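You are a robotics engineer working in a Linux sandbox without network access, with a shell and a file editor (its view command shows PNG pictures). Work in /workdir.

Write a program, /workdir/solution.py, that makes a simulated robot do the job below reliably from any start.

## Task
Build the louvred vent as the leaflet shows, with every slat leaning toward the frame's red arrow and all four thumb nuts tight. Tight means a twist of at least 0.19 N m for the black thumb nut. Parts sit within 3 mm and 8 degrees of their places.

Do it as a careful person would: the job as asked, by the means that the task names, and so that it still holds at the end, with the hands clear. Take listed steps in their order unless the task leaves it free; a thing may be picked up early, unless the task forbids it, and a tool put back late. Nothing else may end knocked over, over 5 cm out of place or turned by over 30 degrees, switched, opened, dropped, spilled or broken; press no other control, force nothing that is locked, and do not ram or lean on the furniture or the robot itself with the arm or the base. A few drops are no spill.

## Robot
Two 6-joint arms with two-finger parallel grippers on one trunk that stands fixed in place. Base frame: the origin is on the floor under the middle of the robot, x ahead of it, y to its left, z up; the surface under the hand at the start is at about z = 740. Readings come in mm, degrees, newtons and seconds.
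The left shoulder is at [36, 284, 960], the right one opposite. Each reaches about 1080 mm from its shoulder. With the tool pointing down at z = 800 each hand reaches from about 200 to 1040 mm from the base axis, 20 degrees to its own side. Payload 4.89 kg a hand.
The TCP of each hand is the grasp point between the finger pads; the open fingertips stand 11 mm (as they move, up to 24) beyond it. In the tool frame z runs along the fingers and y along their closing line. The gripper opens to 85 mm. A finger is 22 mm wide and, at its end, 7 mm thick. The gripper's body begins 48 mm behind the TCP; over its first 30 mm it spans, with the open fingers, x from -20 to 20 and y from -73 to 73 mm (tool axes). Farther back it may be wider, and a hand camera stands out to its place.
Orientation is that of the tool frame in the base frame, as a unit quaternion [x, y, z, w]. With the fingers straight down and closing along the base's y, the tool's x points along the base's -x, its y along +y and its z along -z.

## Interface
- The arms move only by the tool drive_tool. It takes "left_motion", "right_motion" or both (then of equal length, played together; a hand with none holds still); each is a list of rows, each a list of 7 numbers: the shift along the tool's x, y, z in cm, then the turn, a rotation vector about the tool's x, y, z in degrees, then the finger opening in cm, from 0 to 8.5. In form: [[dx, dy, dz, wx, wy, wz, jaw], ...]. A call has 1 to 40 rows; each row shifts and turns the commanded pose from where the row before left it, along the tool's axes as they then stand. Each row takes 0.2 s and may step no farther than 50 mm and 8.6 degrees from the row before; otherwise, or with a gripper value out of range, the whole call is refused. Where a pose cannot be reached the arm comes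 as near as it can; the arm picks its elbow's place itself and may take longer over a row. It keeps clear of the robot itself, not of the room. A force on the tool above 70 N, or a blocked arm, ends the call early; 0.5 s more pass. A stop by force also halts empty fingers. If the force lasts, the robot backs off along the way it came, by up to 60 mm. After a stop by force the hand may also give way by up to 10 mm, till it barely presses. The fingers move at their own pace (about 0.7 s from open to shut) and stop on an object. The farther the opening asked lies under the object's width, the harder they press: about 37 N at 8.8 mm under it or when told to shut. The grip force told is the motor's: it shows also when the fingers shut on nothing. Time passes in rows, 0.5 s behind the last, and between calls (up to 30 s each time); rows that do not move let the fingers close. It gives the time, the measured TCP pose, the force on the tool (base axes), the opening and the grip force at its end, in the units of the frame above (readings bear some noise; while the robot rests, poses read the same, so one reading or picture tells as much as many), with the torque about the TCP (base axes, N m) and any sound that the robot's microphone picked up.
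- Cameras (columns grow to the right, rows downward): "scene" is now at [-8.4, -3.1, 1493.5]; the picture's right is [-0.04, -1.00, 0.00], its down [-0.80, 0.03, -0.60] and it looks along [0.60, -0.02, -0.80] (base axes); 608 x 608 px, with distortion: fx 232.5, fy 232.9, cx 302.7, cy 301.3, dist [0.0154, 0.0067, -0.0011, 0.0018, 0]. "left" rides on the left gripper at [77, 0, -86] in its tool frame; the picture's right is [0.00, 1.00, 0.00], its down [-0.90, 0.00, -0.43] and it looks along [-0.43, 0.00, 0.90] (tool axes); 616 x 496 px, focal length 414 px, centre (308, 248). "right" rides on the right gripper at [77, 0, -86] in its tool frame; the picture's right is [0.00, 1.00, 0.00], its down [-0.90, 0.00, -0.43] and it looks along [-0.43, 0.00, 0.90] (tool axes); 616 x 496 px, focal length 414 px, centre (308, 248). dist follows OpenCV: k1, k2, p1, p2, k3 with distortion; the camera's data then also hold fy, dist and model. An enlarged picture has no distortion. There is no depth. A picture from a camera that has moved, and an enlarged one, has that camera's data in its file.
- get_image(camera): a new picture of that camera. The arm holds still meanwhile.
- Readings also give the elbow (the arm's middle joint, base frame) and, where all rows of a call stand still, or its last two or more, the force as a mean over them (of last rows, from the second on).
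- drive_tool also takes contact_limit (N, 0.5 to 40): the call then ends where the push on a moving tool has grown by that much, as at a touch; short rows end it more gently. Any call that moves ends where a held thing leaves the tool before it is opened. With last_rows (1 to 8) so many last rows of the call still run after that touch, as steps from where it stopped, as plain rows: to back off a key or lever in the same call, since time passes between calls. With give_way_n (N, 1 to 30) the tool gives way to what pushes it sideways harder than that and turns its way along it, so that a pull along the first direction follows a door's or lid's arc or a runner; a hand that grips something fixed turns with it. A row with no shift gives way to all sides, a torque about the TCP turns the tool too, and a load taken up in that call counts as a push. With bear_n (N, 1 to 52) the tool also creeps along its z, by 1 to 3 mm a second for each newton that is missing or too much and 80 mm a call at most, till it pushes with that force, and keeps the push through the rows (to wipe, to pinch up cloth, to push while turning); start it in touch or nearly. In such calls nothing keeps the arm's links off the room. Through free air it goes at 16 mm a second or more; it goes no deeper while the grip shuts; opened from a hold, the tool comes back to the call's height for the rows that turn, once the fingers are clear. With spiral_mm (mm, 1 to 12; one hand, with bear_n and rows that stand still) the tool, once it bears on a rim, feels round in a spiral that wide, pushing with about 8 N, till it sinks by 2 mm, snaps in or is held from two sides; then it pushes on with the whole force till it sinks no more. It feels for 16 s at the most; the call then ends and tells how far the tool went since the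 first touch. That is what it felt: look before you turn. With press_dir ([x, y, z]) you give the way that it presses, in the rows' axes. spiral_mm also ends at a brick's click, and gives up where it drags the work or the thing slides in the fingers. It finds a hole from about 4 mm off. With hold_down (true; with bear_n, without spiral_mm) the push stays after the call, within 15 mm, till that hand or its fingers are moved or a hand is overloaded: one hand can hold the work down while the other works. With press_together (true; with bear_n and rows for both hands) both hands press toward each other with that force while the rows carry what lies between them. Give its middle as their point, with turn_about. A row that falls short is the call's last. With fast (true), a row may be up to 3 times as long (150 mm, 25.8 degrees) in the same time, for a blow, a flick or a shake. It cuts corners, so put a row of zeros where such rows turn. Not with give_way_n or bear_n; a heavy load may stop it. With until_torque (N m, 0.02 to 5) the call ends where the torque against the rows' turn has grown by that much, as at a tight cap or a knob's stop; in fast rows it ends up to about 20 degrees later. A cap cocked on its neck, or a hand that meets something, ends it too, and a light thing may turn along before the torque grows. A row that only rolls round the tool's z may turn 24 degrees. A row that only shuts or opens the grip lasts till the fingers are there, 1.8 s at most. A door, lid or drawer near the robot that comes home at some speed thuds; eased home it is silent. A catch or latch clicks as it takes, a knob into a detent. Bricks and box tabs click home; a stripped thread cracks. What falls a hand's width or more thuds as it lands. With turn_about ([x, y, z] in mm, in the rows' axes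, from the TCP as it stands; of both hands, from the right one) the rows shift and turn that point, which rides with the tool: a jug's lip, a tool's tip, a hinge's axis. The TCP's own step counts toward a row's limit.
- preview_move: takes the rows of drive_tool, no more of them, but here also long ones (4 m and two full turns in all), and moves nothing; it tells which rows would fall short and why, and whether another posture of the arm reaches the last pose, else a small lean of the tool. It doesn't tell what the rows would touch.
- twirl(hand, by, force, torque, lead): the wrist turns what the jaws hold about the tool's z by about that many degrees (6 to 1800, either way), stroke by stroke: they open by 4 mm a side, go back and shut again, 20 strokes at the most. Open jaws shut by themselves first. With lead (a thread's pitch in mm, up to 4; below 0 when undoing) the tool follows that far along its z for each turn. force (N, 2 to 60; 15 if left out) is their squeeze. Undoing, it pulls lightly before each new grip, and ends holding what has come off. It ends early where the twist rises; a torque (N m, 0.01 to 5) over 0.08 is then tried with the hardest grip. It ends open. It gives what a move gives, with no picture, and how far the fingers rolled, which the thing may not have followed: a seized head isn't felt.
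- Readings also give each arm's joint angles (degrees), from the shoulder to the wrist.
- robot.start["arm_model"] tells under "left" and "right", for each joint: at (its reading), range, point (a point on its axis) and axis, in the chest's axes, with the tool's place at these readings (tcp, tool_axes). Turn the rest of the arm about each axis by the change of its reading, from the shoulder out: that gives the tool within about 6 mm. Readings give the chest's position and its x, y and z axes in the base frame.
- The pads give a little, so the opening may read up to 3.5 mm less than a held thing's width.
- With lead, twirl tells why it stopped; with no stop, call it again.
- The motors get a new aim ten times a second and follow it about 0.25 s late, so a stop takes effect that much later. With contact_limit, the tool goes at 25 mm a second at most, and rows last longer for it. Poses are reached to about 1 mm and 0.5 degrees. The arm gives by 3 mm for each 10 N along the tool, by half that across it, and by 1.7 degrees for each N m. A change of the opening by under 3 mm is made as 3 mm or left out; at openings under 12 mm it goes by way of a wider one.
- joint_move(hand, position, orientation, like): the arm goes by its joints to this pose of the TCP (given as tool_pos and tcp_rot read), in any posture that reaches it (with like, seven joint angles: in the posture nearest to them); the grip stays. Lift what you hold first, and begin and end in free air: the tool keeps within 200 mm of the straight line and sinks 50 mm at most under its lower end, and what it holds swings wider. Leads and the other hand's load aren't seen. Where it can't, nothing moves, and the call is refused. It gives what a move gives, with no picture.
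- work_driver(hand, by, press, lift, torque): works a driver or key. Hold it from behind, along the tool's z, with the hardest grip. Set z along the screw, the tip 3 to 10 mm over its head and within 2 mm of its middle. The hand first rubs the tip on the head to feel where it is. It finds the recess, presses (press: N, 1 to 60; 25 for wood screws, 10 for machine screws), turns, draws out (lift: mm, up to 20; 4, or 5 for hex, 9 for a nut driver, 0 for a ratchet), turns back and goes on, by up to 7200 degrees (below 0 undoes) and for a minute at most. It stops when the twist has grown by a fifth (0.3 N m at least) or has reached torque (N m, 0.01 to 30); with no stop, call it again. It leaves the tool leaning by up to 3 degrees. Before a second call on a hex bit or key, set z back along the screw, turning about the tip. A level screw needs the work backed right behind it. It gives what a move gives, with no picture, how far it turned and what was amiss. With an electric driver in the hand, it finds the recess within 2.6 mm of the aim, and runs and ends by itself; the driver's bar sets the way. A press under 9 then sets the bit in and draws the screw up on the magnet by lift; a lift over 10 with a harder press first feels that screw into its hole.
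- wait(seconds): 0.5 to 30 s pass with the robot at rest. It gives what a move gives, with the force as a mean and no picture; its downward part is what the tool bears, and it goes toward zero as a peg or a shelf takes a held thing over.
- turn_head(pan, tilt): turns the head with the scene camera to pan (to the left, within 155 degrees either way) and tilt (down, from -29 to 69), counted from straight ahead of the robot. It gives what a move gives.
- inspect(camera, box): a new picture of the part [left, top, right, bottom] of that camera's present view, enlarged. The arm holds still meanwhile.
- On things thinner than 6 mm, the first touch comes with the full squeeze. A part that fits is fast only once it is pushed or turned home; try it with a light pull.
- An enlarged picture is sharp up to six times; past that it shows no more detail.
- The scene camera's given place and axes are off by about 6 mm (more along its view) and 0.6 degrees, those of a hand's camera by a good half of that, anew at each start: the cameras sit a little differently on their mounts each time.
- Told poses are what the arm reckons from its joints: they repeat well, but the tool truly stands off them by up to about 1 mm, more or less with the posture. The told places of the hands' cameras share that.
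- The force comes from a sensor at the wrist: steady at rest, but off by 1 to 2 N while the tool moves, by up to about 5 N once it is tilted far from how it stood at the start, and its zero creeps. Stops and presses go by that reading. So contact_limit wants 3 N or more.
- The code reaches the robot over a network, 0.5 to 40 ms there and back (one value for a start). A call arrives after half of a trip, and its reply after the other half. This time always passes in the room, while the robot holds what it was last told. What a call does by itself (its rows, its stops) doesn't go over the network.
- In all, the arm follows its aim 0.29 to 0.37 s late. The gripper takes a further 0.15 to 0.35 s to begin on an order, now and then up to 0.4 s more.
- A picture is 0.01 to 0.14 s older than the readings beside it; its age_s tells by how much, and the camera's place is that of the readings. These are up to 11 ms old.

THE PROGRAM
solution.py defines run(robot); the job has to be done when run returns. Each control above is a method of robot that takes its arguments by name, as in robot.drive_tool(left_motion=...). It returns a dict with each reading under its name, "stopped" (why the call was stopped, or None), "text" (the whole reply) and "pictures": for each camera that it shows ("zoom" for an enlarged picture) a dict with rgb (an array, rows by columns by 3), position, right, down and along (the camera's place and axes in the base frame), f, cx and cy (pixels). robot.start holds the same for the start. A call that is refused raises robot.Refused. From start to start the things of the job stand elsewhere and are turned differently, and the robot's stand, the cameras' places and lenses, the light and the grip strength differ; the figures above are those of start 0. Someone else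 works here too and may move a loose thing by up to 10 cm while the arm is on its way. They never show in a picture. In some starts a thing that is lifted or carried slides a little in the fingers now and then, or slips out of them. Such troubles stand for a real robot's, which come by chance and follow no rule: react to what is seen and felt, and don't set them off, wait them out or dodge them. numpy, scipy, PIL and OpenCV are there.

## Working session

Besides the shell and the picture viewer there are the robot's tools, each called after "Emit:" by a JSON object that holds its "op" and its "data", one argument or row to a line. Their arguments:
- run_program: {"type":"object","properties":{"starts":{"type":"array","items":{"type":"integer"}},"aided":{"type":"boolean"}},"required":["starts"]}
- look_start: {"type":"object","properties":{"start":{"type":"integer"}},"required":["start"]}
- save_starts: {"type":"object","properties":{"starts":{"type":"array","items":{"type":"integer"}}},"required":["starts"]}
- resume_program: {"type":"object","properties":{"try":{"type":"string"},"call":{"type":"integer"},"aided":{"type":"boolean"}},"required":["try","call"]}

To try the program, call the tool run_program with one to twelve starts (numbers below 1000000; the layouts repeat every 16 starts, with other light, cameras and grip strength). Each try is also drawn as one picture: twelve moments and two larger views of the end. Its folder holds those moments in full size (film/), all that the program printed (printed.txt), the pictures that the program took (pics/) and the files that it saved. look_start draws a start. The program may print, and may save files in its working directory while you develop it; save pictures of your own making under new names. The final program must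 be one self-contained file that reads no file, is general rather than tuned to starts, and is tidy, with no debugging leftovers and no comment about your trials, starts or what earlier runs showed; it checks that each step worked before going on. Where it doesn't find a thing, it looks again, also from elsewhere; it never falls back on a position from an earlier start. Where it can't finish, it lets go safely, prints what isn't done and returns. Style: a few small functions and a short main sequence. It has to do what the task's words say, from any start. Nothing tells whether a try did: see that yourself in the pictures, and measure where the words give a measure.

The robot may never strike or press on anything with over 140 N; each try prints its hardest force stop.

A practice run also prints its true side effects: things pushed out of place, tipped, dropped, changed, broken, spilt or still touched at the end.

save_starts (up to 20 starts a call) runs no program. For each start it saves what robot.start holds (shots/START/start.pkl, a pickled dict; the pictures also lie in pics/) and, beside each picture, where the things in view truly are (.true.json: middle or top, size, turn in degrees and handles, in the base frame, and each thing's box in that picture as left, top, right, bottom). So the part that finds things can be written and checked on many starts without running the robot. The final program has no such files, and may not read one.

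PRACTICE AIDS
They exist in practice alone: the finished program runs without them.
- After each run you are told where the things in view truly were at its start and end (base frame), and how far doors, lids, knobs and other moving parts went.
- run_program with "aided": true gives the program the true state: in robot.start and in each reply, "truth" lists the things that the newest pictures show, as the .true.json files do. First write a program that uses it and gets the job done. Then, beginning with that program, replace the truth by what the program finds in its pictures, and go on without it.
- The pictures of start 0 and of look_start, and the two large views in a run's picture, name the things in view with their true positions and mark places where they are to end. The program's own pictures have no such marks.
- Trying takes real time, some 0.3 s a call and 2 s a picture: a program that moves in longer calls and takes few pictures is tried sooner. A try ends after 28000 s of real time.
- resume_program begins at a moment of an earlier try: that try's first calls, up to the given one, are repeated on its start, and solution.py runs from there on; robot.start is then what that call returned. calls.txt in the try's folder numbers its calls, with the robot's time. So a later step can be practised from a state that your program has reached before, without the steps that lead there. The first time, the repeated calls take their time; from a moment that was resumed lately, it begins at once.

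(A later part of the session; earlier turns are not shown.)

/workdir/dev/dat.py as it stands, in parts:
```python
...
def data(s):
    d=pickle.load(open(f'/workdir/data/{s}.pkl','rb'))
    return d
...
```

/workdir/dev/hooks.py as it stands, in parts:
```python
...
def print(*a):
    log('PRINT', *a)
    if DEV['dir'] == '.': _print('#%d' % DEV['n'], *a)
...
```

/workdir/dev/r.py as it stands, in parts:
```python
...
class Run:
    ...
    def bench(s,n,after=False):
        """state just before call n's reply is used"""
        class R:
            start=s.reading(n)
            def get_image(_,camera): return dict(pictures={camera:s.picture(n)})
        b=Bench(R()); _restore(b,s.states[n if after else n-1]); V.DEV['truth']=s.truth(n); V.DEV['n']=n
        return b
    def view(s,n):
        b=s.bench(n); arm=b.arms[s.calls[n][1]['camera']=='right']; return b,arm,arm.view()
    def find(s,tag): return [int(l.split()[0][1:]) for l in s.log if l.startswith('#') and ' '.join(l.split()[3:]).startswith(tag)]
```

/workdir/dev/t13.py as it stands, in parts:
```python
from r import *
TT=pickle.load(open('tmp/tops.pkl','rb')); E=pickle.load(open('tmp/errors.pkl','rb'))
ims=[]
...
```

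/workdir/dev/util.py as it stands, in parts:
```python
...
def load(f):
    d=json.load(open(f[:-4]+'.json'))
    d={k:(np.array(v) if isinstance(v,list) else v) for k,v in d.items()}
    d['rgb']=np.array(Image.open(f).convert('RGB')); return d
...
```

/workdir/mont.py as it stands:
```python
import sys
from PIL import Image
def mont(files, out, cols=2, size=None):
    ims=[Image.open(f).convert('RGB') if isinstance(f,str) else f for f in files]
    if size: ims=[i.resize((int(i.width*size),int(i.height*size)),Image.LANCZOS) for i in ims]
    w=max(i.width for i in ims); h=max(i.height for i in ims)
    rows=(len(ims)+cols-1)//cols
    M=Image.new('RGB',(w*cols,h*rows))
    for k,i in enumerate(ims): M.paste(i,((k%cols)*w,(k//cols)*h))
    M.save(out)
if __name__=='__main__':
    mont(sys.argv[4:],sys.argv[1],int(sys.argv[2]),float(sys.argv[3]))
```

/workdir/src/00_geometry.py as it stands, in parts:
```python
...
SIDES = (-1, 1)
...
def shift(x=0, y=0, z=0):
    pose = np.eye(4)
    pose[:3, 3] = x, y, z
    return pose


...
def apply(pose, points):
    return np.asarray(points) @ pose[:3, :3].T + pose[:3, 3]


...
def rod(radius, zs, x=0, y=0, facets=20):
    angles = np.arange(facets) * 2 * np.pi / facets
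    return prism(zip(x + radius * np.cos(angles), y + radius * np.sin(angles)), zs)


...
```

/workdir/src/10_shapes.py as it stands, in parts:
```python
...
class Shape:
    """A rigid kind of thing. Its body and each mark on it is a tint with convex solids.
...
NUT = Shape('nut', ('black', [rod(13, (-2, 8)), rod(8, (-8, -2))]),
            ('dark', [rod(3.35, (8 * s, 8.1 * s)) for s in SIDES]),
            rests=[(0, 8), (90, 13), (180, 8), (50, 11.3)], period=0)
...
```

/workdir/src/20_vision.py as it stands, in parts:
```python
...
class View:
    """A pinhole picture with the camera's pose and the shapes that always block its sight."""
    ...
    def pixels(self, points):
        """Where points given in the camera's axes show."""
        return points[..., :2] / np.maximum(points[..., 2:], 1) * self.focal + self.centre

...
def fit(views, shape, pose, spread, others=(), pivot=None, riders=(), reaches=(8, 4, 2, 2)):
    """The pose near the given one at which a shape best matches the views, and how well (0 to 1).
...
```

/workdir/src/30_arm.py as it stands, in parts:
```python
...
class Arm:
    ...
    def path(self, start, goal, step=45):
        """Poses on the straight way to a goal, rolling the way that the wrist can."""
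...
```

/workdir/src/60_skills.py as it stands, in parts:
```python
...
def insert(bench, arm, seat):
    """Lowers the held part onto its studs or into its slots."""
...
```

View /workdir/runs/015_start1/film.png

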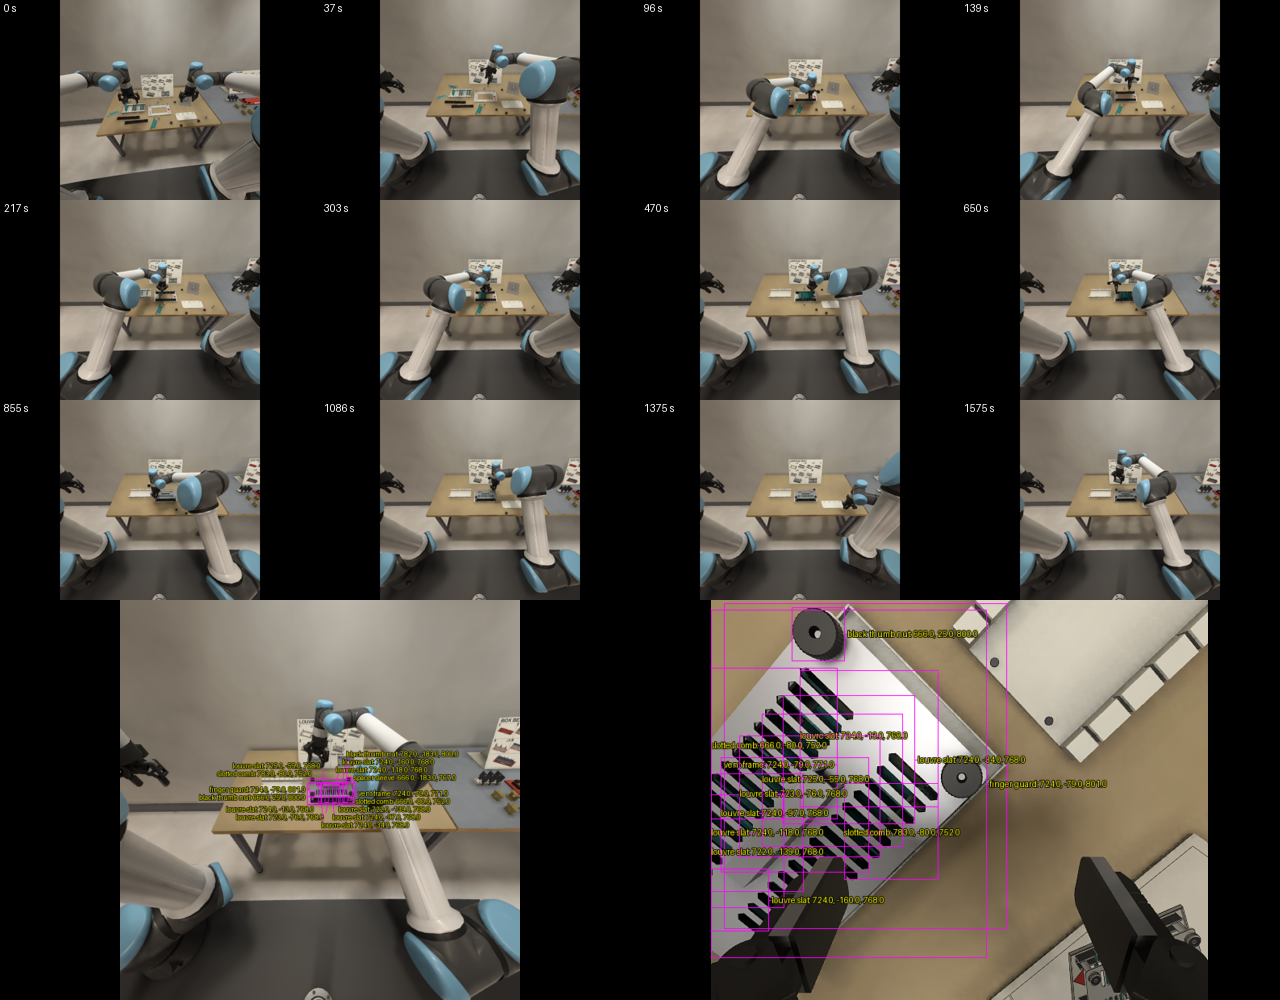

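```bash
cd /workdir; grep -E "=====|hold|short|seat|PRINT|gripped| frame \[" runs/015_start1/log.txt | grep -v found | cut -d' ' -f1,4- | cut -c1-200 | tail -n +15
```

```text
#79 frame [-0.13 -0.01 -0.02] [ 0.   -0.   -0.01] 0.80
#79 seat comb [0.66 0.62 1.84] [ 0.15 -0.36  0.03] 0.77 comb [783.8 -78.5 753.8] yaw 0.2 tilt -0.4 pitch 0.2 (true [ 0.2 -1.5 -1.8] y-90 t0)
#79 ===== slat [-66.45   0.    28.  ]
#97 gripped 2.0 [-0.2 -1.7  0.9]
#100 hold [-0.3 0.0 -0.0 0.9 -0.0 0.1 0.79] [-0.3 0.0 -0.0 0.9 -0.5 0.1 0.79] [0.4 0.0 -1.8 0.7 -1.8 0.1 0.80] TRUE [0.7 0.8 0.2] tilt 0 height 40
#100 frame [-0.54 -0.12 -0.04] [ 0.   -0.    0.03] 0.65
#105 lowered, short by -0.25 [-2.   0.2  8.8] [ 0.32 -0.07 -0.03]
#106 hold [0.1 0.1 -0.0 2.2 0.0 -0.0 0.78] [0.3 0.1 -0.1 2.2 0.6 -0.0 0.78] [1.1 0.0 -4.0 1.2 1.1 0.0 0.77] TRUE [ 0.1  0.3 -0.3] tilt 2 height 40
#110 frame [ 0.39  0.05 -0.  ] [ 0.    0.   -0.04] 0.74
#110 seat slat [0.52 0.12 0.38] [-0.12  3.43 -0.06] 0.83 slat [725.  -13.4 768.3] yaw -89.9 tilt 3.4 pitch -0.1 (true [ 0.  -0.6 -0.3] y-90 t3)
#110 ===== slat [-45.75   0.    28.  ]
#118 gripped 2.0 [ 0.  -0.8  0.9]
#121 hold [-0.1 -0.0 -0.0 -1.4 0.0 -0.2 0.76] [-0.2 -0.1 -0.0 -1.4 -0.7 -0.2 0.76] [0.7 -0.2 -2.4 -1.1 -2.1 -0.1 0.76] TRUE [-0.3 -0.8 -1. ] tilt 1 height 41
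#121 frame [ 0.16 -0.33 -0.02] [-0.   -0.   -0.13] 0.61
#126 lowered, short by -0.41 [-1.3  0.3  8.6] [0.18 0.18 0.07]
#127 hold [-0.1 -0.1 -0.0 -1.5 0.0 -0.0 0.78] [-0.2 -0.1 -0.0 -1.4 0.5 -0.1 0.78] [0.3 -0.1 -1.9 -1.1 -0.3 0.0 0.77] TRUE [ 0.5 -0.9 -0.4] tilt 0 height 40
#131 frame [ 0.02  0.28 -0.01] [ 0.   -0.    0.12] 0.74
#131 seat slat [0.85 0.31 0.42] [ 0.24  3.59 -0.04] 0.81 slat [725.4 -34.5 768.3] yaw -89.9 tilt 3.6 pitch 0.2 (true [-0.4 -0.5 -0.3] y-90 t3)
#131 ===== slat [-25.05   0.    28.  ]
#139 gripped 2.0 [-0.2  0.   1. ]
#142 hold [0.6 -0.2 0.0 -0.2 0.0 -0.2 0.75] [0.8 -0.2 -0.0 -0.3 -0.2 -0.2 0.76] [1.3 -0.3 -0.9 -0.3 -2.2 -0.0 0.76] TRUE [-0.9 -0.5  5.6] tilt 0 height 41
#142 frame [ 0.05 -0.07 -0.04] [-0.   -0.   -0.08] 0.62
#148 lowered, short by 4.77 [ 1.3 -3.3 10.1] [0.13 0.08 0.01]
#149 hold [0.1 0.0 -0.0 -1.9 0.0 0.1 0.77] [0.1 0.0 -0.0 -1.9 0.4 0.1 0.76] [0.4 0.0 -1.5 -1.5 1.3 0.0 0.74] TRUE [-0.9  0.8  4.6] tilt 1 height 40
#153 frame [-0.08 -0.14  0.02] [ 0.   -0.    0.09] 0.74
#153 seat slat [1.13 0.92 0.38] [ 0.14  3.39 -0.07] 0.82 slat [726.  -55.7 768.3] yaw -89.9 tilt 3.4 pitch 0.1 (true [ 0.  -0.3 -0.3] y-90 t3)
#153 ===== slat [-4.35  0.   28.  ]
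#162 gripped 2.0 [ 0.3 -0.9  1.7]
#165 hold [-0.4 -0.1 -0.0 -1.4 -0.0 -0.2 0.76] [-0.4 -0.1 -0.0 -1.4 0.0 -0.2 0.76] [0.5 -0.2 -2.9 -1.0 -1.4 -0.1 0.74] TRUE [ 0.4 -1.1 -0.5] tilt 0 height 40
#165 frame [ 0.32  0.3  -0.02] [-0.   -0.   -0.11] 0.60
#170 lowered, short by -0.20 [-0.3 -0.8  8. ] [0.07 0.22 0.07]
#171 hold [0.1 -0.1 -0.0 -1.2 0.0 -0.1 0.81] [0.1 -0.1 -0.0 -1.3 -0.4 -0.1 0.81] [0.7 -0.2 -1.6 -1.1 -1.3 0.0 0.81] TRUE [ 1.2 -0.3 -0.3] tilt 0 height 40
#175 frame [-0.25 -0.05 -0.02] [ 0.   -0.    0.09] 0.70
#175 seat slat [ 1.54 -0.59  0.24] [-0.02  3.52 -0.03] 0.82 slat [724.6 -76.5 768.1] yaw -89.9 tilt 3.5 pitch -0.0 (true [-0.6 -0.5 -0.1] y-90 t3)
#175 ===== slat [16.35  0.   28.  ]
#184 gripped 2.0 [0.4 1.7 1.5]
#187 hold [-0.2 -0.1 -0.0 -1.5 -0.0 -0.2 0.75] [-0.2 -0.1 -0.0 -1.6 -0.7 -0.2 0.76] [0.3 -0.1 -1.5 -1.4 -1.6 -0.1 0.76] TRUE [-0.1 -0.1  0.2] tilt 1 height 40
#187 frame [ 0.24  0.14 -0.02] [-0.    0.   -0.05] 0.64
#192 lowered, short by 0.11 [-0.8  0.7  8.8] [0.14 0.36 0.05]
#193 hold [0.1 -0.1 -0.0 -1.6 0.0 -0.1 0.78] [0.0 -0.0 -0.0 -1.6 0.5 -0.2 0.78] [0.7 -0.2 -2.4 -1.4 -1.8 0.0 0.78] TRUE [ 0.2 -0.  -0.1] tilt 0 height 40
#197 frame [-0.49 -0.05 -0.  ] [ 0.   -0.    0.04] 0.69
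#197 seat slat [1.69 0.03 0.11] [-0.05  4.46  0.02] 0.78 slat [725.  -97.3 767.9] yaw -89.9 tilt 4.5 pitch -0.1 (true [-0.  -0.7  0.1] y-90 t3)
#197 ===== slat [37.05  0.   28.  ]
#205 gripped 2.0 [ 0.3 -0.8  3.3]
#208 hold [-0.1 -0.1 -0.0 0.5 0.0 0.1 0.76] [-0.1 -0.1 -0.1 0.2 1.7 -0.2 0.76] [1.6 -0.2 -2.5 -0.4 1.2 -0.1 0.73] TRUE [-0.1  0.5 -0.4] tilt 0 height 41
#208 frame [-0.27  0.45  0.  ] [-0.    0.    0.08] 0.70
#213 lowered, short by -1.87 [-1.2 -2.5  8.7] [ 0.08  0.14 -0.04]
#214 hold [-0.1 -0.0 -0.0 -0.2 0.0 0.0 0.74] [0.3 0.1 -0.1 -0.7 1.7 -0.2 0.78] [-0.0 -0.1 0.2 -0.1 0.9 -0.1 0.74] TRUE [ 0.2  0.9 -0.3] tilt 1 height 42
#218 frame [ 0.32 -0.52  0.  ] [ 0.    0.   -0.02] 0.67
#218 seat slat [ 2.32 -0.56  0.81] [-0.1   2.94 -0.02] 0.81 slat [ 724.6 -118.7  768.6] yaw -89.8 tilt 3.0 pitch -0.1 (true [ 0.4 -0.3 -0.6] y-90 t3)
#218 ===== slat [57.75  0.   28.  ]
#227 gripped 2.0 [-0.5 -0.2  2.8]
#230 hold [0.2 0.2 -0.0 0.9 -0.0 0.1 0.75] [0.6 0.1 -0.0 0.9 0.0 0.1 0.75] [3.6 -0.1 -4.4 -0.5 0.7 -0.0 0.65] TRUE [0.2 1.2 2.3] tilt 2 height 41
#230 frame [-0.31  0.19 -0.  ] [ 0.    0.   -0.01] 0.70
#234 lowered, short by -1.62 [-3.5 -2.5  9.4] [ 0.16  0.16 -0.1 ]
#235 hold [0.2 -0.5 0.0 -1.7 -0.0 0.1 0.73] [0.7 -0.5 -0.0 -1.7 0.2 0.1 0.75] [-0.8 -0.5 2.3 -0.8 -0.1 0.1 0.73] TRUE [ 0.  -0.1  2.1] tilt 2 height 42
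#239 frame [ 0.37 -0.    0.01] [0.   0.   0.02] 0.64
#239 seat slat [ 2.58 -1.55  0.39] [-0.05  3.07 -0.07] 0.80 slat [ 723.7 -139.5  768.2] yaw -89.9 tilt 3.1 pitch -0.1 (true [ 0.3 -0.5 -0.2] y-90 t3)
#239 ===== slat [78.45  0.   28.  ]
#248 gripped 2.0 [0.4 0.1 2.5]
#251 hold [0.6 0.1 0.0 0.2 -0.0 0.2 0.75] [3.4 0.3 0.0 -0.1 4.2 -0.2 0.60] [3.2 0.3 1.4 0.0 5.9 -0.2 0.63] TRUE [ 1.  -0.3  4.5] tilt 3 height 49
#251 frame [ 0.34 -0.84  0.  ] [ 0.    0.   -0.18] 0.63
#256 lowered, short by -1.64 [-1.7 -3.6  8. ] [-0.08  0.23  0.04]
#257 hold [0.2 0.1 0.0 1.1 -0.0 -0.0 0.74] [0.7 0.2 0.0 0.3 -2.5 -0.2 0.79] [0.5 0.3 0.1 0.1 -3.0 -0.2 0.78] TRUE [ 0.3 -0.6  4.1] tilt 3 height 47
#261 frame [-0.58  0.12  0.01] [ 0.   -0.    0.06] 0.67
#261 seat slat [2.54 0.47 0.24] [-0.03  3.53  0.14] 0.84 slat [ 725.4 -160.9  768.1] yaw -89.8 tilt 3.5 pitch -0.0 (true [-0.4 -0.1 -0.1] y-90 t3)
#261 ===== sleeve [-104.  -58.   27.]
#269 gripped 13.3 [ 0.6  0.3 -0.1]
#272 hold [0.2 -0.0 0.0 0.2 -0.0 0.0 0.76] [0.2 -0.0 0.0 0.2 -0.3 0.0 0.78] [-0.1 0.0 0.5 0.2 -0.1 0.0 0.77] TRUE [-0.8 -0.2  0.2] tilt 1 height 47
#272 frame [ 0.38 -0.24  0.01] [ 0.   -0.   -0.02] 0.64
#278 lowered, short by 0.60 [-1.6  1.1  8.7] [-0.02  0.11  0.  ]
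#279 hold [-0.1 -0.1 0.0 0.1 -0.0 -0.0 0.51] [-0.1 -0.1 0.0 0.0 -0.4 0.0 0.52] [-0.3 -0.0 0.3 0.0 -0.3 0.0 0.52] TRUE [-1.1 -0.4  0.5] tilt 0 height 46
#283 frame [-0.12  0.17  0.  ] [ 0.   -0.    0.03] 0.61
#283 seat sleeve [0.29 0.14 1.24] [-0.03  0.04  0.  ] 0.76 sleeve [667.1  23.7 768.1] yaw -89.9 tilt 0.1 pitch -0.0 (true [-0.1 -0.7 -1.1] y21 t0)
#283 ===== sleeve [104.  58.  27.]
#292 gripped 14.0 [ 0.5 -0.1  0. ]
#295 hold [-0.0 -0.0 -0.0 0.0 0.0 -0.0 0.80] [-0.0 0.0 -0.0 0.0 0.1 0.0 0.80] [1.9 0.0 -1.8 -0.3 2.9 0.0 0.64] TRUE [-0.1  0.4 -0.7] tilt 0 height 47
#295 frame [-0.33 -0.17  0.01] [-0.    0.    0.07] 0.62
#302 lowered, short by -0.21 [-2.4 -0.4  9.8] [-0.09  0.14  0.01]
#303 hold [0.0 0.0 -0.0 -0.1 -0.0 -0.0 0.49] [-0.0 0.0 -0.0 -0.1 -0.3 -0.0 0.49] [0.1 -0.0 -0.2 -0.0 -0.1 0.0 0.46] TRUE [-0.6 -0.3 -0.4] tilt 0 height 46
#307 frame [ 0.22  0.35 -0.  ] [0.   0.   0.01] 0.70
#307 seat sleeve [-0.53  0.05  0.43] [ 0.01 -0.02 -0.  ] 0.77 sleeve [ 783.3 -183.1  767.3] yaw -89.9 tilt 0.0 pitch 0.0 (true [-0.3  0.1 -0.3] y138 t0)
#307 ===== sleeve [104. -58.  27.]
#315 gripped 13.3 [0.9 0.1 0. ]
#318 hold [0.0 -0.0 0.0 -0.1 -0.0 0.0 0.76] [0.0 -0.0 0.0 -0.1 -0.1 -0.0 0.76] [1.7 -0.1 -1.3 0.3 2.4 0.0 0.60] TRUE [ 0.2  0.4 -0. ] tilt 0 height 46
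#318 frame [ 0.08 -0.18  0.01] [-0.   -0.   -0.08] 0.65
#324 lowered, short by -0.17 [-1.6  0.   9.6] [-0.13  0.21  0.01]
#325 hold [0.0 -0.0 -0.0 -0.0 -0.0 -0.0 0.50] [-0.0 -0.0 -0.0 0.0 -0.4 -0.0 0.50] [0.1 -0.0 -0.2 0.0 -0.5 -0.0 0.50] TRUE [-0.   0.5 -0.3] tilt 0 height 46
#329 frame [-0.03  0.34 -0.  ] [ 0.   -0.   -0.01] 0.71
#329 seat sleeve [-0.07  0.45  0.73] [-0.05  0.01  0.  ] 0.75 sleeve [ 667.6 -183.6  767.6] yaw -90.0 tilt 0.0 pitch -0.0 (true [ 0.4 -0.4 -0.6] y-65 t0)
#329 ===== sleeve [-104.   58.   27.]
#337 gripped 13.3 [ 0.6 -0.3  0.1]
#340 hold [-0.2 -0.0 -0.0 0.1 0.0 -0.0 0.71] [-0.1 -0.0 -0.0 0.1 0.4 -0.0 0.74] [0.2 -0.0 -0.4 0.1 0.2 -0.0 0.74] TRUE [ 0.3 -0.  -0.1] tilt 0 height 46
#340 frame [ 0.32 -0.66  0.  ] [0.   0.   0.08] 0.66
#347 lowered, short by -0.50 [-1.8 -0.9  9. ] [-0.1   0.16  0.01]
#348 hold [0.0 -0.0 -0.0 -0.1 0.0 -0.0 0.50] [0.1 -0.0 -0.0 -0.1 0.0 -0.0 0.50] [0.3 -0.0 -0.4 -0.1 -0.1 -0.0 0.51] TRUE [ 0.4  0.3 -0.6] tilt 0 height 46
#352 frame [-0.2   0.34 -0.01] [-0.    0.   -0.04] 0.60
#352 seat sleeve [-0.05  0.4   0.84] [-0.03  0.01  0.  ] 0.77 sleeve [783.4  24.2 767.7] yaw -89.9 tilt 0.0 pitch -0.0 (true [-0.4 -0.2 -0.7] y-110 t0)
#352 ===== guard [ 0.  0. 50.]
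#360 gripped 17.9 [ 0.3 -0.1  0.3]
#363 hold [-0.0 0.1 0.0 0.1 -0.0 0.0 0.81] [0.0 0.0 0.3 -0.1 0.0 -0.0 0.92] [0.0 0.0 0.4 -0.1 0.1 -0.0 0.92] TRUE [-0.9  0.1  0.2] tilt 0 height 22
#363 frame [-0.  0.  0.] [-0. -0.  0.] 0
#368 lowered, short by -0.35 [-0.8 -1.2  5.5] [0.09 0.19 0.02]
#369 hold [0.0 0.0 0.0 0.1 -0.0 0.0 0.91] [0.0 -0.0 0.0 0.1 -0.0 0.0 0.91] [-0.0 -0.0 0.0 0.1 -0.0 0.0 0.91] TRUE [-0.6 -0.1 -0.5] tilt 0 height 22
#373 frame [0.17 0.34 0.  ] [-0.   -0.   -0.11] 0.71
#373 seat guard [-0.12  0.24  0.33] [0.18 0.04 0.16] 0.89 guard [725.2 -79.4 790.2] yaw 0.1 tilt 0.0 pitch 0.2 (true [-0.2 -0.6 -0.2] y90 t0)
#373 ===== nut [-104.  -58.   60.]
#381 gripped 25.0 [ 0.7 -0.6  0.5]
#384 hold [-0.8 0.0 -0.0 0.0 0.0 0.0 0.62] [-0.7 0.1 0.0 -0.0 1.3 0.0 0.67] [-1.3 0.1 1.1 -0.0 3.6 -0.0 0.81] 
#384 frame [-0.14 -0.63 -0.  ] [ 0.   -0.    0.11] 0.63
#389 lowered, short by 0.37 [-1.7 -2.  10.2] [-0.03  0.21  0.  ]
#390 hold [-3.1 -0.1 -0.0 0.1 -0.0 0.0 0.32] [-3.8 -0.0 -0.0 -0.1 0.7 0.0 0.43] [-2.3 -0.1 -1.9 -0.1 2.5 0.0 0.45] 
#397 frame [-0.74  1.12 -0.  ] [-0.   -0.    0.14] 0.70
#397 seat nut [ 0.1   0.15 -2.09] [-0.   -0.04 -0.  ] 0.92 nut [666.2  24.6 797.8] yaw -89.8 tilt -0.0 pitch 0.0
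#397 ===== nut [104.  58.  60.]
#406 gripped 25.4 [0.2 0.  0.2]
#409 hold [-0.5 0.0 -0.0 0.0 0.0 -0.0 0.61] [-0.4 0.1 0.1 -0.0 1.1 -0.0 0.66] [-1.4 0.1 1.6 0.1 3.8 -0.0 0.90] 
#409 frame [-0.05 -0.56 -0.  ] [0.   0.   0.05] 0.60
#413 lowered, short by 3.41 [-1.7 -3.4  9.6] [-0.08  0.29  0.04]
#414 hold [-0.5 -0.0 0.0 -0.0 0.0 0.0 0.61] [-0.8 -0.0 0.0 0.0 1.8 -0.0 0.68] [-1.1 -0.1 0.2 -0.0 3.1 0.0 0.70] 
#421 frame [-0.11  0.46 -0.01] [ 0.   0.  -0.1] 0.62
#421 seat nut [ 0.3  -0.17 -1.85] [ 0.02 -0.04  0.  ] 0.90 nut [ 782.4 -183.3  798. ] yaw -89.8 tilt -0.0 pitch 0.0
#421 ===== nut [104. -58.  60.]
#430 gripped 26.1 [ 0.5 -0.5  1.7]
#433 hold [-0.7 0.0 -0.0 0.0 0.0 -0.0 0.62] [-0.7 0.0 0.1 0.0 0.6 -0.0 0.64] [-1.8 0.1 1.9 0.1 3.5 0.0 0.89] 
#433 frame [0.14 0.2  0.  ] [-0.    0.   -0.06] 0.71
#435 hold [-0.0 0.0 0.0 0.1 0.0 0.0 0.89] [-0.0 -0.0 0.0 0.1 0.3 0.0 0.89] [-0.2 0.0 0.2 0.1 0.2 -0.0 0.89] 
#435 frame [-0.13  0.01 -0.  ] [-0.    0.    0.03] 0.67
#440 lowered, short by 2.91 [-2.1 -1.2  9.6] [ 0.05  0.19 -0.05]
#441 hold [-0.1 -0.0 0.0 0.0 0.0 0.0 0.62] [-0.4 -0.0 0.1 0.0 2.0 0.0 0.69] [-0.6 -0.0 0.1 -0.0 3.6 0.0 0.71] 
#448 frame [-0.65 -2.15 -0.01] [ 0.   -0.   -0.25] 0.53
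#448 seat nut [-2.23 -0.03 -3.51] [ 0.   -0.06  0.  ] 0.88 nut [ 665.4 -182.8  796.3] yaw -90.1 tilt -0.0 pitch 0.0
#448 ===== nut [-104.   58.   60.]
#459 gripped 25.7 [ 1.4 -0.1  0. ]
#462 hold [-1.0 -0.0 -0.0 -0.0 0.0 0.0 0.59] [-1.0 -0.0 0.0 -0.0 0.6 -0.0 0.61] [-1.6 -0.0 1.1 0.1 4.2 -0.0 0.80] 
#462 frame [ 0.62  1.63 -0.  ] [-0. -0. -0.] 0.56
#464 hold [-0.0 0.0 0.0 0.1 0.0 -0.0 0.78] [-0.0 0.0 0.0 0.0 0.3 -0.0 0.79] [-0.1 0.0 0.0 0.0 0.5 -0.0 0.79] 
#464 frame [-0.01 -0.05 -0.  ] [-0.   -0.    0.02] 0.59
#467 lowered, short by 7.77 [ 0.5 -0.4 -0.7] [ 0.02  0.14 -0.01]
#468 hold [-0.1 0.0 0.0 0.1 0.0 -0.0 0.69] [-0.1 0.0 0.0 0.1 0.2 -0.0 0.69] [-0.2 0.0 0.2 0.0 0.2 -0.0 0.70] 
#475 frame [-0.2   0.75 -0.  ] [0.   0.   0.05] 0.64
#475 seat nut [ 0.05  0.07 -1.86] [ 0.03 -0.03  0.  ] 0.92 nut [782.2  25.1 798. ] yaw -90.0 tilt -0.0 pitch 0.0
```

```bash
cd /workdir && python - <<'E'
import pickle
c=pickle.load(open('/workdir/runs/015_start1/calls.pkl','rb'))
for i,(n,k,r) in enumerate(c):
    if n=='twirl':
        if c[i-1][0]!='twirl': print('before',c[i-2][2]['right_tool_pos'],c[i-2][2]['time_s'])
        print(i,r['time_s'],r['right_tool_pos'],r['right_force'],r['right_grip_width'],r['stopped'],'|',r['text'].split('head pan')[1].split('\n',1)[1])
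print([k for k in c[391][2] if not k.startswith(('left','right'))])
E
grep -E "=====|hold|short|seat|PRINT|gripped|last|inspect|plan " runs/015_start4/log.txt | cut -d' ' -f1,4- | cut -c1-200 | tail -n 42 | head -32;  cd runs; python ../mont.py ../tmp/a.png 3 1 015_start1/v0409_lineup.jpg 015_start1/v0414_lowered.jpg 015_start1/v0448_seat.jpg 015_start1/v0251_lineup.jpg 015_start1/v0261_seat.jpg  $(ls 015_start4/*lowered.jpg | tail -1)
```

```text
before [667.0, 26.3, 823.2] 722.1
391 787.3 [666.2, 25.5, 821.2] [0.5, 0.0, -0.2] 35.9 None | fingers rolled: 930.0
strokes: 6
392 854.6 [668.0, 26.1, 818.8] [0.8, -0.2, -0.2] 35.9 None | fingers rolled: 910.0
strokes: 6
393 903.6 [665.9, 25.5, 816.7] [0.3, -0.2, -0.7] 36.7 the twist at the wrist rose to the torque asked for | fingers rolled: 322.0
strokes: 5
stopped: the twist at the wrist rose to the torque asked for
before [782.7, -181.8, 827.1] 950.8
415 1018.4 [782.8, -182.0, 825.3] [1.7, -0.2, 0.1] 35.9 None | fingers rolled: 950.0
strokes: 6
416 1086.0 [784.1, -182.0, 821.5] [0.5, -0.3, -0.2] 37.1 None | fingers rolled: 900.0
strokes: 6
417 1125.7 [782.5, -183.0, 820.9] [1.2, -0.3, 0.0] 37.1 the twist at the wrist rose to the torque asked for | fingers rolled: 307.0
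strokes: 4
stopped: the twist at the wrist rose to the torque asked for
before [481.0, -580.5, 1061.4] 1168.6
442 1237.5 [481.2, -580.5, 1061.3] [1.0, -0.2, -0.2] 85.0 None | fingers rolled: 1000.0
strokes: 7
443 1305.2 [481.2, -580.5, 1061.3] [1.1, -0.3, 0.0] 85.0 None | fingers rolled: 900.0
strokes: 6
444 1342.4 [481.2, -580.5, 1061.3] [1.2, -0.2, -0.2] 85.0 the twist at the wrist rose to the torque asked for | fingers rolled: 256.0
strokes: 4
stopped: the twist at the wrist rose to the torque asked for
before [782.8, 27.2, 831.2] 1386.3
469 1453.3 [782.2, 26.0, 827.6] [1.2, 0.2, 0.2] 35.9 None | fingers rolled: 940.0
strokes: 6
470 1520.5 [783.3, 27.0, 824.9] [0.6, 0.3, 0.3] 35.9 None | fingers rolled: 900.0
strokes: 6
471 1568.3 [782.0, 26.0, 824.9] [1.0, 0.1, -0.3] 36.3 the twist at the wrist rose to the torque asked for | fingers rolled: 379.0
strokes: 5
stopped: the twist at the wrist rose to the torque asked for
['stopped', 'text', 'time_s', 'chest position', 'chest axes', 'head pan, tilt', 'fingers rolled', 'strokes', 'truth', 'pictures']
#154 hold [0.5 -0.2 -0.0 -0.7 0.0 -0.3 0.71] [0.5 -0.2 -0.0 -0.7 0.0 -0.3 0.71] [1.2 -0.3 -2.4 -0.2 -0.4 -0.2 0.71] TRUE [-0.6  0.1  3.3] tilt 1 height 41
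#159 lowered, short by 3.28 [-1.2  2.7  8.9] [-0.04  0.11  0.06]
#160 hold [0.4 0.0 -0.0 -1.3 0.0 0.0 0.73] [0.4 0.0 -0.0 -1.2 0.8 -0.0 0.73] [0.9 -0.0 -2.0 -0.8 0.9 -0.0 0.72] TRUE [-0.9  1.2  3.2] tilt 1 height 40
#164 seat slat [ 0.24 -0.26  0.2 ] [-0.11  3.2  -0.21] 0.81 slat [594.8 -70.6 768.1] yaw 81.0 tilt 3.2 pitch -0.1 (true [-0.8 -0.4 -0.1] y81 t3)
#164 ===== slat [-25.05   0.    28.  ]
#166 inspect slat [775.3 378.7 769.7] yaw 90.0 tilt -0.5 pitch 0.1 (true [-0.3 -1.7 -0.7] y90 t3) 0.74
#166 plan 0.24 [[ 5.69 -0.06 34.14] 14 False]
#168 last look slat [775.6 377.5 769.2] yaw 89.9 tilt 3.5 pitch 0.4 (true [-0.6 -0.5 -0.2] y90 t3) 0.85
#173 gripped 2.1 [0.1 0.4 0.6]
#176 hold [0.1 0.1 -0.0 1.2 -0.0 0.2 0.70] [0.5 0.1 -0.0 1.2 -0.9 0.1 0.71] [1.1 0.1 -1.7 1.0 -2.0 0.1 0.72] TRUE [ 0.7 -0.3  0.5] tilt 0 height 41
#184 lowered, short by 0.25 [-1.7  2.1  9. ] [-0.04  0.25 -0.03]
#185 hold [0.1 0.1 -0.0 1.0 0.0 -0.0 0.67] [0.1 0.1 -0.0 1.0 0.1 -0.0 0.67] [0.6 0.1 -1.6 0.7 -0.5 -0.0 0.67] TRUE [ 0.1 -0.4  0.1] tilt 0 height 40
#189 seat slat [ 0.64 -0.48  0.84] [-0.1   3.01 -0.25] 0.73 slat [597.9 -49.8 768.7] yaw 81.0 tilt 3.0 pitch -0.1 (true [ 0.1 -1.2 -0.7] y81 t3)
#189 ===== slat [-4.35  0.   28.  ]
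#191 inspect slat [775.2 242.7 769.8] yaw -90.1 tilt -0.5 pitch -0.2 (true [-0.2  0.3 -0.8] y-90 t3) 0.67
#191 plan 0.53 [[ 5.72  0.12 34.13] 14 False]
#193 last look slat [775.5 244.1 770.1] yaw -90.0 tilt 3.5 pitch -0.6 (true [-0.5 -1.1 -1.1] y-90 t3) 0.79
#197 gripped 2.1 [1.9 0.1 0.7]
#200 hold [1.4 -0.2 0.0 0.2 0.0 -0.2 0.75] [1.7 -0.3 0.0 0.2 -0.3 -0.2 0.77] [1.9 -0.4 0.5 -0.3 -2.8 0.0 0.79] TRUE [0.1 0.8 6.5] tilt 1 height 41
#205 lowered, short by 6.10 [0.8 2.7 9.6] [0.07 0.05 0.02]
#206 hold [0.5 0.0 -0.0 -1.7 0.0 0.1 0.71] [0.5 0.0 -0.0 -1.6 0.6 0.1 0.71] [1.1 -0.1 -2.3 -1.2 0.5 0.2 0.72] TRUE [-1.6  1.4  5.9] tilt 2 height 40
#208 hold [-0.1 -0.1 0.0 1.0 -0.0 -0.0 0.73] [-0.1 -0.1 0.0 0.9 -0.4 -0.0 0.74] [0.4 -0.2 0.1 0.6 -3.4 0.3 0.75] TRUE [-1.5  0.1  6.2] tilt 0 height 41
#210 hold [0.2 0.0 -0.0 0.1 -0.0 -0.0 0.75] [0.2 0.0 -0.0 0.1 -0.1 -0.0 0.75] [0.6 -0.0 -1.3 0.2 -1.1 0.1 0.75] TRUE [-1.4  1.   6.6] tilt 1 height 41
#215 lowered, short by 6.45 [-1.9  3.5  9.3] [ 0.08  0.14 -0.01]
#216 hold [0.0 -0.1 -0.0 -0.5 0.0 0.2 0.72] [-0.0 -0.0 -0.0 -0.5 0.3 0.2 0.73] [0.5 -0.1 -1.5 -0.3 -0.6 0.3 0.74] TRUE [-1.5  0.9  6.2] tilt 1 height 40
#218 hold [-0.2 0.1 -0.0 0.1 -0.0 -0.2 0.74] [-0.2 0.1 -0.0 0.1 -0.3 -0.2 0.74] [0.6 -0.1 -2.0 0.3 -2.1 0.0 0.75] TRUE [-1.1  0.6  6.2] tilt 0 height 40
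#220 hold [-0.1 0.0 -0.0 0.0 -0.0 -0.1 0.73] [-0.0 0.0 -0.0 -0.0 -0.1 -0.0 0.73] [0.6 -0.1 -1.6 0.2 -1.1 0.1 0.74] TRUE [-1.4  0.9  6.1] tilt 0 height 40
#225 lowered, short by 5.91 [-1.2  1.4  8.9] [ 0.03  0.17 -0.01]
#226 hold [0.2 0.2 -0.0 -2.8 0.0 0.2 0.74] [0.2 0.2 -0.1 -2.6 1.2 0.1 0.73] [0.9 0.1 -3.4 -1.9 2.0 0.1 0.72] TRUE [-1.6  1.6  5.5] tilt 3 height 41
#228 hold [-0.1 -0.1 -0.0 0.1 0.0 -0.1 0.78] [-0.1 -0.1 -0.0 0.1 -0.0 -0.0 0.78] [0.1 -0.1 -0.6 0.2 -0.2 -0.0 0.78] TRUE [-1.4  0.7  6.1] tilt 3 height 40
#230 hold [0.2 0.0 -0.0 0.2 0.0 -0.0 0.79] [0.2 0.0 -0.0 0.2 0.0 -0.0 0.78] [0.5 0.0 -1.0 0.3 -0.8 0.0 0.78] TRUE [-1.7  1.   5.9] tilt 0 height 41
#235 lowered, short by 6.87 [-1.   2.8  8.6] [ 0.03  0.16 -0.02]
```

View /workdir/tmp/a.png

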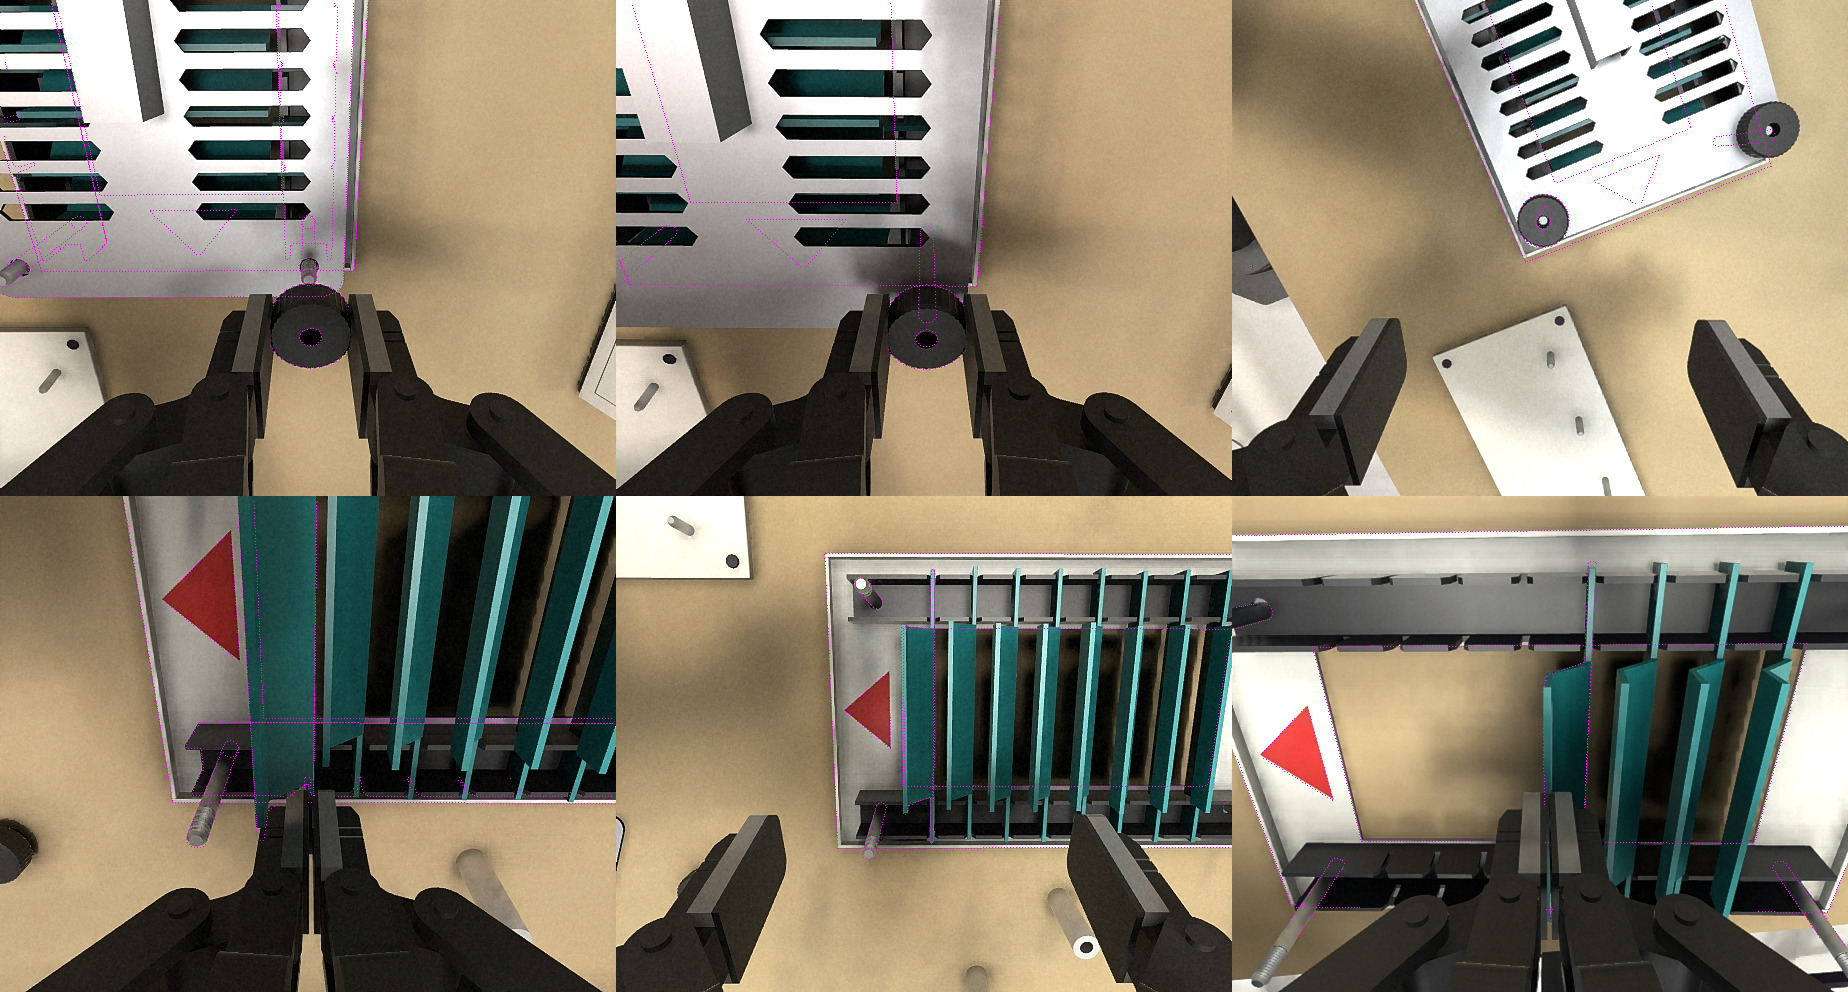

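```bash
cd /workdir && grep -E "last look (nut|sleeve)|inspect (nut|sleeve)" runs/015_start1/log.txt | cut -c1-150; python - <<'E'
import sys; sys.path.insert(0,'dev')
from r import *
r=Run('015_start1'); ims=[]
for n in r.find('last look nut')[:2]+[409,433,397,421]:
    b,arm,v=r.view(n); nuts=[t for t in r.bench(n,True).things if t.shape is NUT]
    t=min(nuts,key=lambda t:norm((t.pose-arm.pose)[:2,3])); c=v.pixels(apply(inv(v.camera),t.pose[:3,3]))
    im=cv2.getRectSubPix(v.rgb.clip(0,255).astype('u1'),(110,110),tuple(map(float,c))); im=(255*(im/255)**.55).astype('u1')
    ims.append(Image.fromarray(cv2.resize(im,None,fx=4,fy=4,interpolation=cv2.INTER_CUBIC)))
d=data(23)
TT=pickle.load(open('tmp/tops.pkl','rb')); E=pickle.load(open('tmp/errors.pkl','rb'))
for s,p in (23,(557.8,-474.2,753)),(27,(640.2,-411.8,751.3)):
    rgb,cam,f,c,truth=TT[s]; v=View(rgb,E[s]@cam,f,c); c=v.pixels(apply(inv(v.camera),p))
    im=cv2.getRectSubPix(rgb,(55,55),tuple(map(float,c))); im=(255*(im/255)**.55).astype('u1'); ims.append(Image.fromarray(cv2.resize(im,None,fx=8,fy=8,interpolation=cv2.INTER_CUBIC)))
mont(ims,'tmp/a.png',4)
E
```

```text
#263 482s c47 inspect sleeve [ 558.2 -556.5  763. ] yaw 0.0 tilt -0.0 pitch 0.0 (true [-0.2  0.5 -0. ] y111 t0) 0.80
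#265 486s c47 last look sleeve [ 558.2 -556.4  763.3] yaw 0.0 tilt 0.0 pitch 0.1 (true [-0.2  0.4 -0.3] y111 t0) 0.58
#285 525s c48 inspect sleeve [595.2 -62.6 763. ] yaw 0.2 tilt 0.0 pitch -0.0 (true [-0.2 -0.4 -0. ] y-132 t0) 0.79
#287 529s c49 last look sleeve [595.2 -62.5 762.7] yaw 0.2 tilt 0.0 pitch 0.0 (true [-0.2 -0.5  0.3] y-132 t0) 0.68
#309 572s c50 inspect sleeve [845.  -72.8 763. ] yaw -0.1 tilt 0.0 pitch 0.0 (true [ 0.  -0.2 -0. ] y29 t0) 0.78
#311 577s c50 last look sleeve [844.9 -72.8 763.1] yaw -0.2 tilt 0.0 pitch 0.1 (true [ 0.1 -0.2 -0.1] y29 t0) 0.79
#331 616s c51 inspect sleeve [ 901.5 -123.5  763. ] yaw 0.5 tilt 0.0 pitch 0.0 (true [-0.5 -0.5 -0. ] y-18 t0) 0.82
#333 621s c51 last look sleeve [ 901.5 -123.4  762.6] yaw 0.4 tilt 0.0 pitch 0.1 (true [-0.5 -0.6  0.4] y-18 t0) 0.78
#375 695s c53 inspect nut [ 833.2 -291.1  748. ] yaw 0.1 tilt 0.0 pitch -0.0 0.87
#377 699s c53 last look nut [ 833.4 -291.2  746.6] yaw 0.1 tilt -0.0 pitch -0.1 0.84
#399 923s c64 inspect nut [ 533.7 -181.7  748. ] yaw -0.3 tilt 0.0 pitch 0.0 0.85
#401 928s c64 last look nut [ 533.9 -181.7  746.9] yaw -0.2 tilt -0.0 pitch 0.1 0.83
#424 1140s c67 inspect nut [ 492.5 -272.8  748. ] yaw -0.1 tilt 0.0 pitch -0.0 0.76
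#426 1144s c67 last look nut [ 492.7 -273.   746.6] yaw 0.1 tilt 0.0 pitch -0.0 0.73
#451 1358s c70 inspect nut [ 526.9 -463.3  748. ] yaw -0.2 tilt 0.0 pitch -0.0 0.83
#453 1363s c70 last look nut [ 527.1 -463.6  746.5] yaw -0.2 tilt -0.0 pitch -0.1 0.79
```

View /workdir/tmp/a.png

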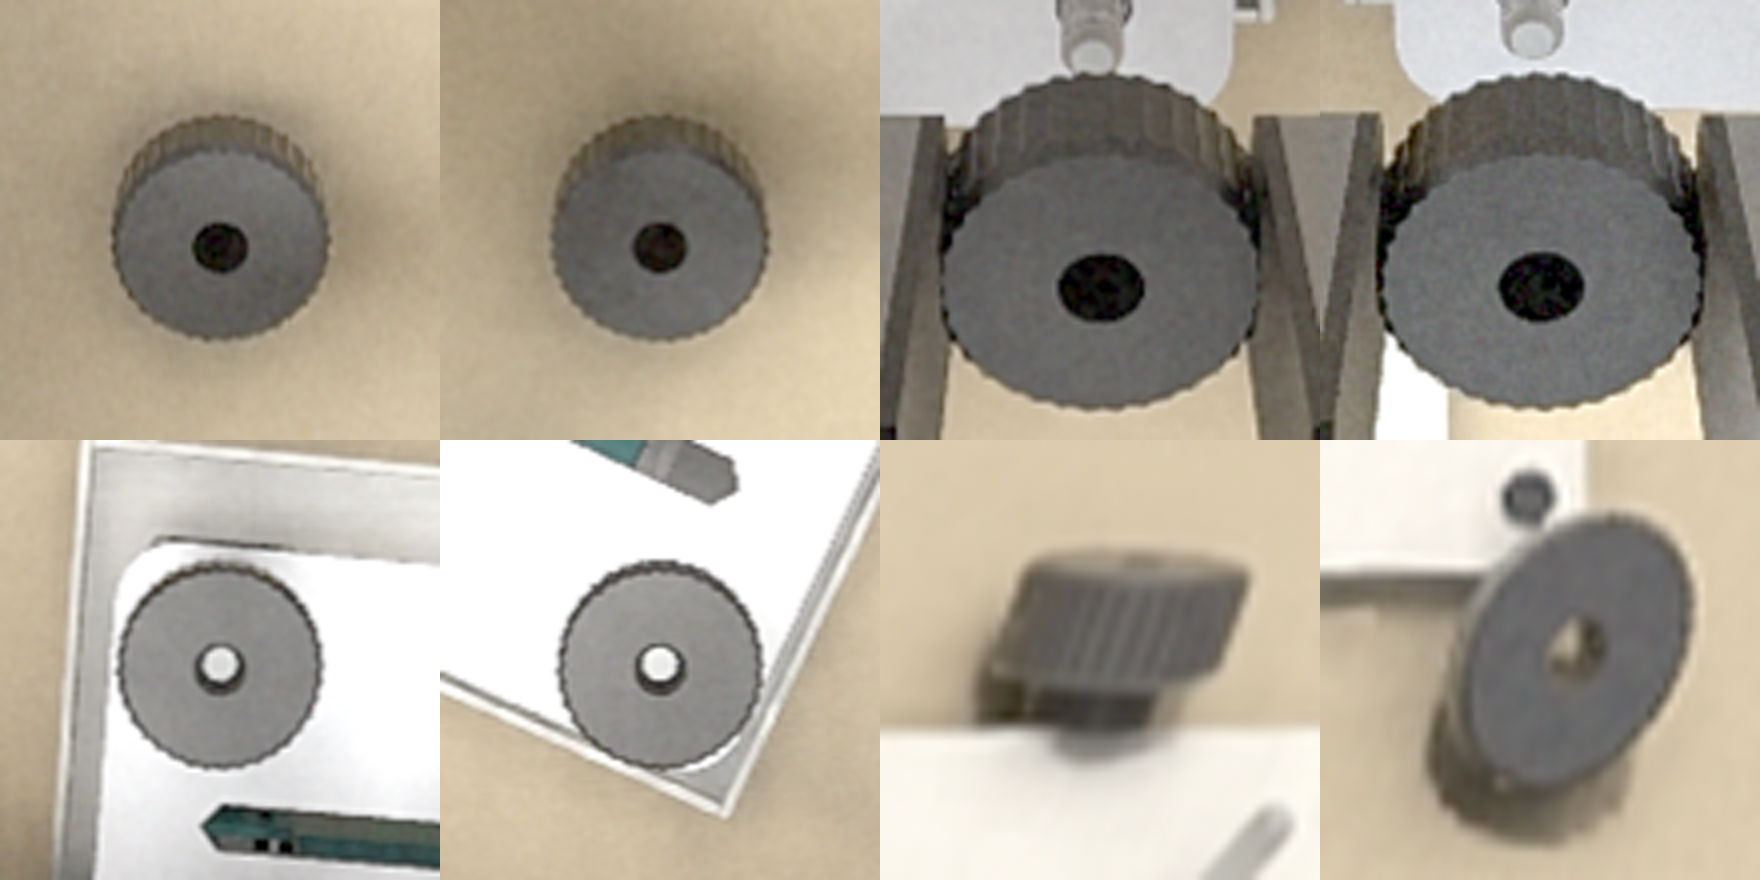

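```bash
cd /workdir && cat > dev/t16.py <<'E'
from r import *
r=Run('015_start1'); cases=[]
for n in r.find('last look nut')+r.find('inspect nut')+[384,409,433,462,397,421,475]:
    b,arm,v=r.view(n); nuts=[t for t in r.bench(n,True).things if t.shape is NUT]
    P=min(nuts,key=lambda t:norm((t.pose-arm.pose)[:2,3]-arm.pose[:2,0]*20)).pose
    if arm.load: P=shift(z=1.4)@arm.pose@arm.hold
    else: P=shift(*P[:2,3],748 if P[2,3]<770 else 800)
    cases.append((v,P))
for R in 12.6,12.75,12.9:
  for h in 10,10.5,11,11.5,12:
    for hole in 3.2,3.35:
        S=Shape('nut',('black',[rod(R,(8-h,8),facets=24),rod(7,(-8,8-h))]),('dark',[rod(hole,(8*s,8.1*s)) for s in SIDES]))
        m=np.array([fit([v],S,P,(3,3,.01,.01,.01,.01))[1] for v,P in cases]); print(R,h,hole,'%.3f'%m.mean(),m[:8].mean().round(2),m[8:12].mean().round(2),m[12:].mean().round(2))
E
python dev/t16.py | sort -k4 | tail -6
```

```text
12.75 10 3.35 0.814 0.88 0.6 0.93
12.75 10 3.2 0.815 0.88 0.61 0.92
12.6 10.5 3.35 0.822 0.88 0.62 0.93
12.6 10.5 3.2 0.824 0.88 0.63 0.92
12.6 10 3.35 0.835 0.88 0.67 0.93
12.6 10 3.2 0.835 0.89 0.67 0.92
```

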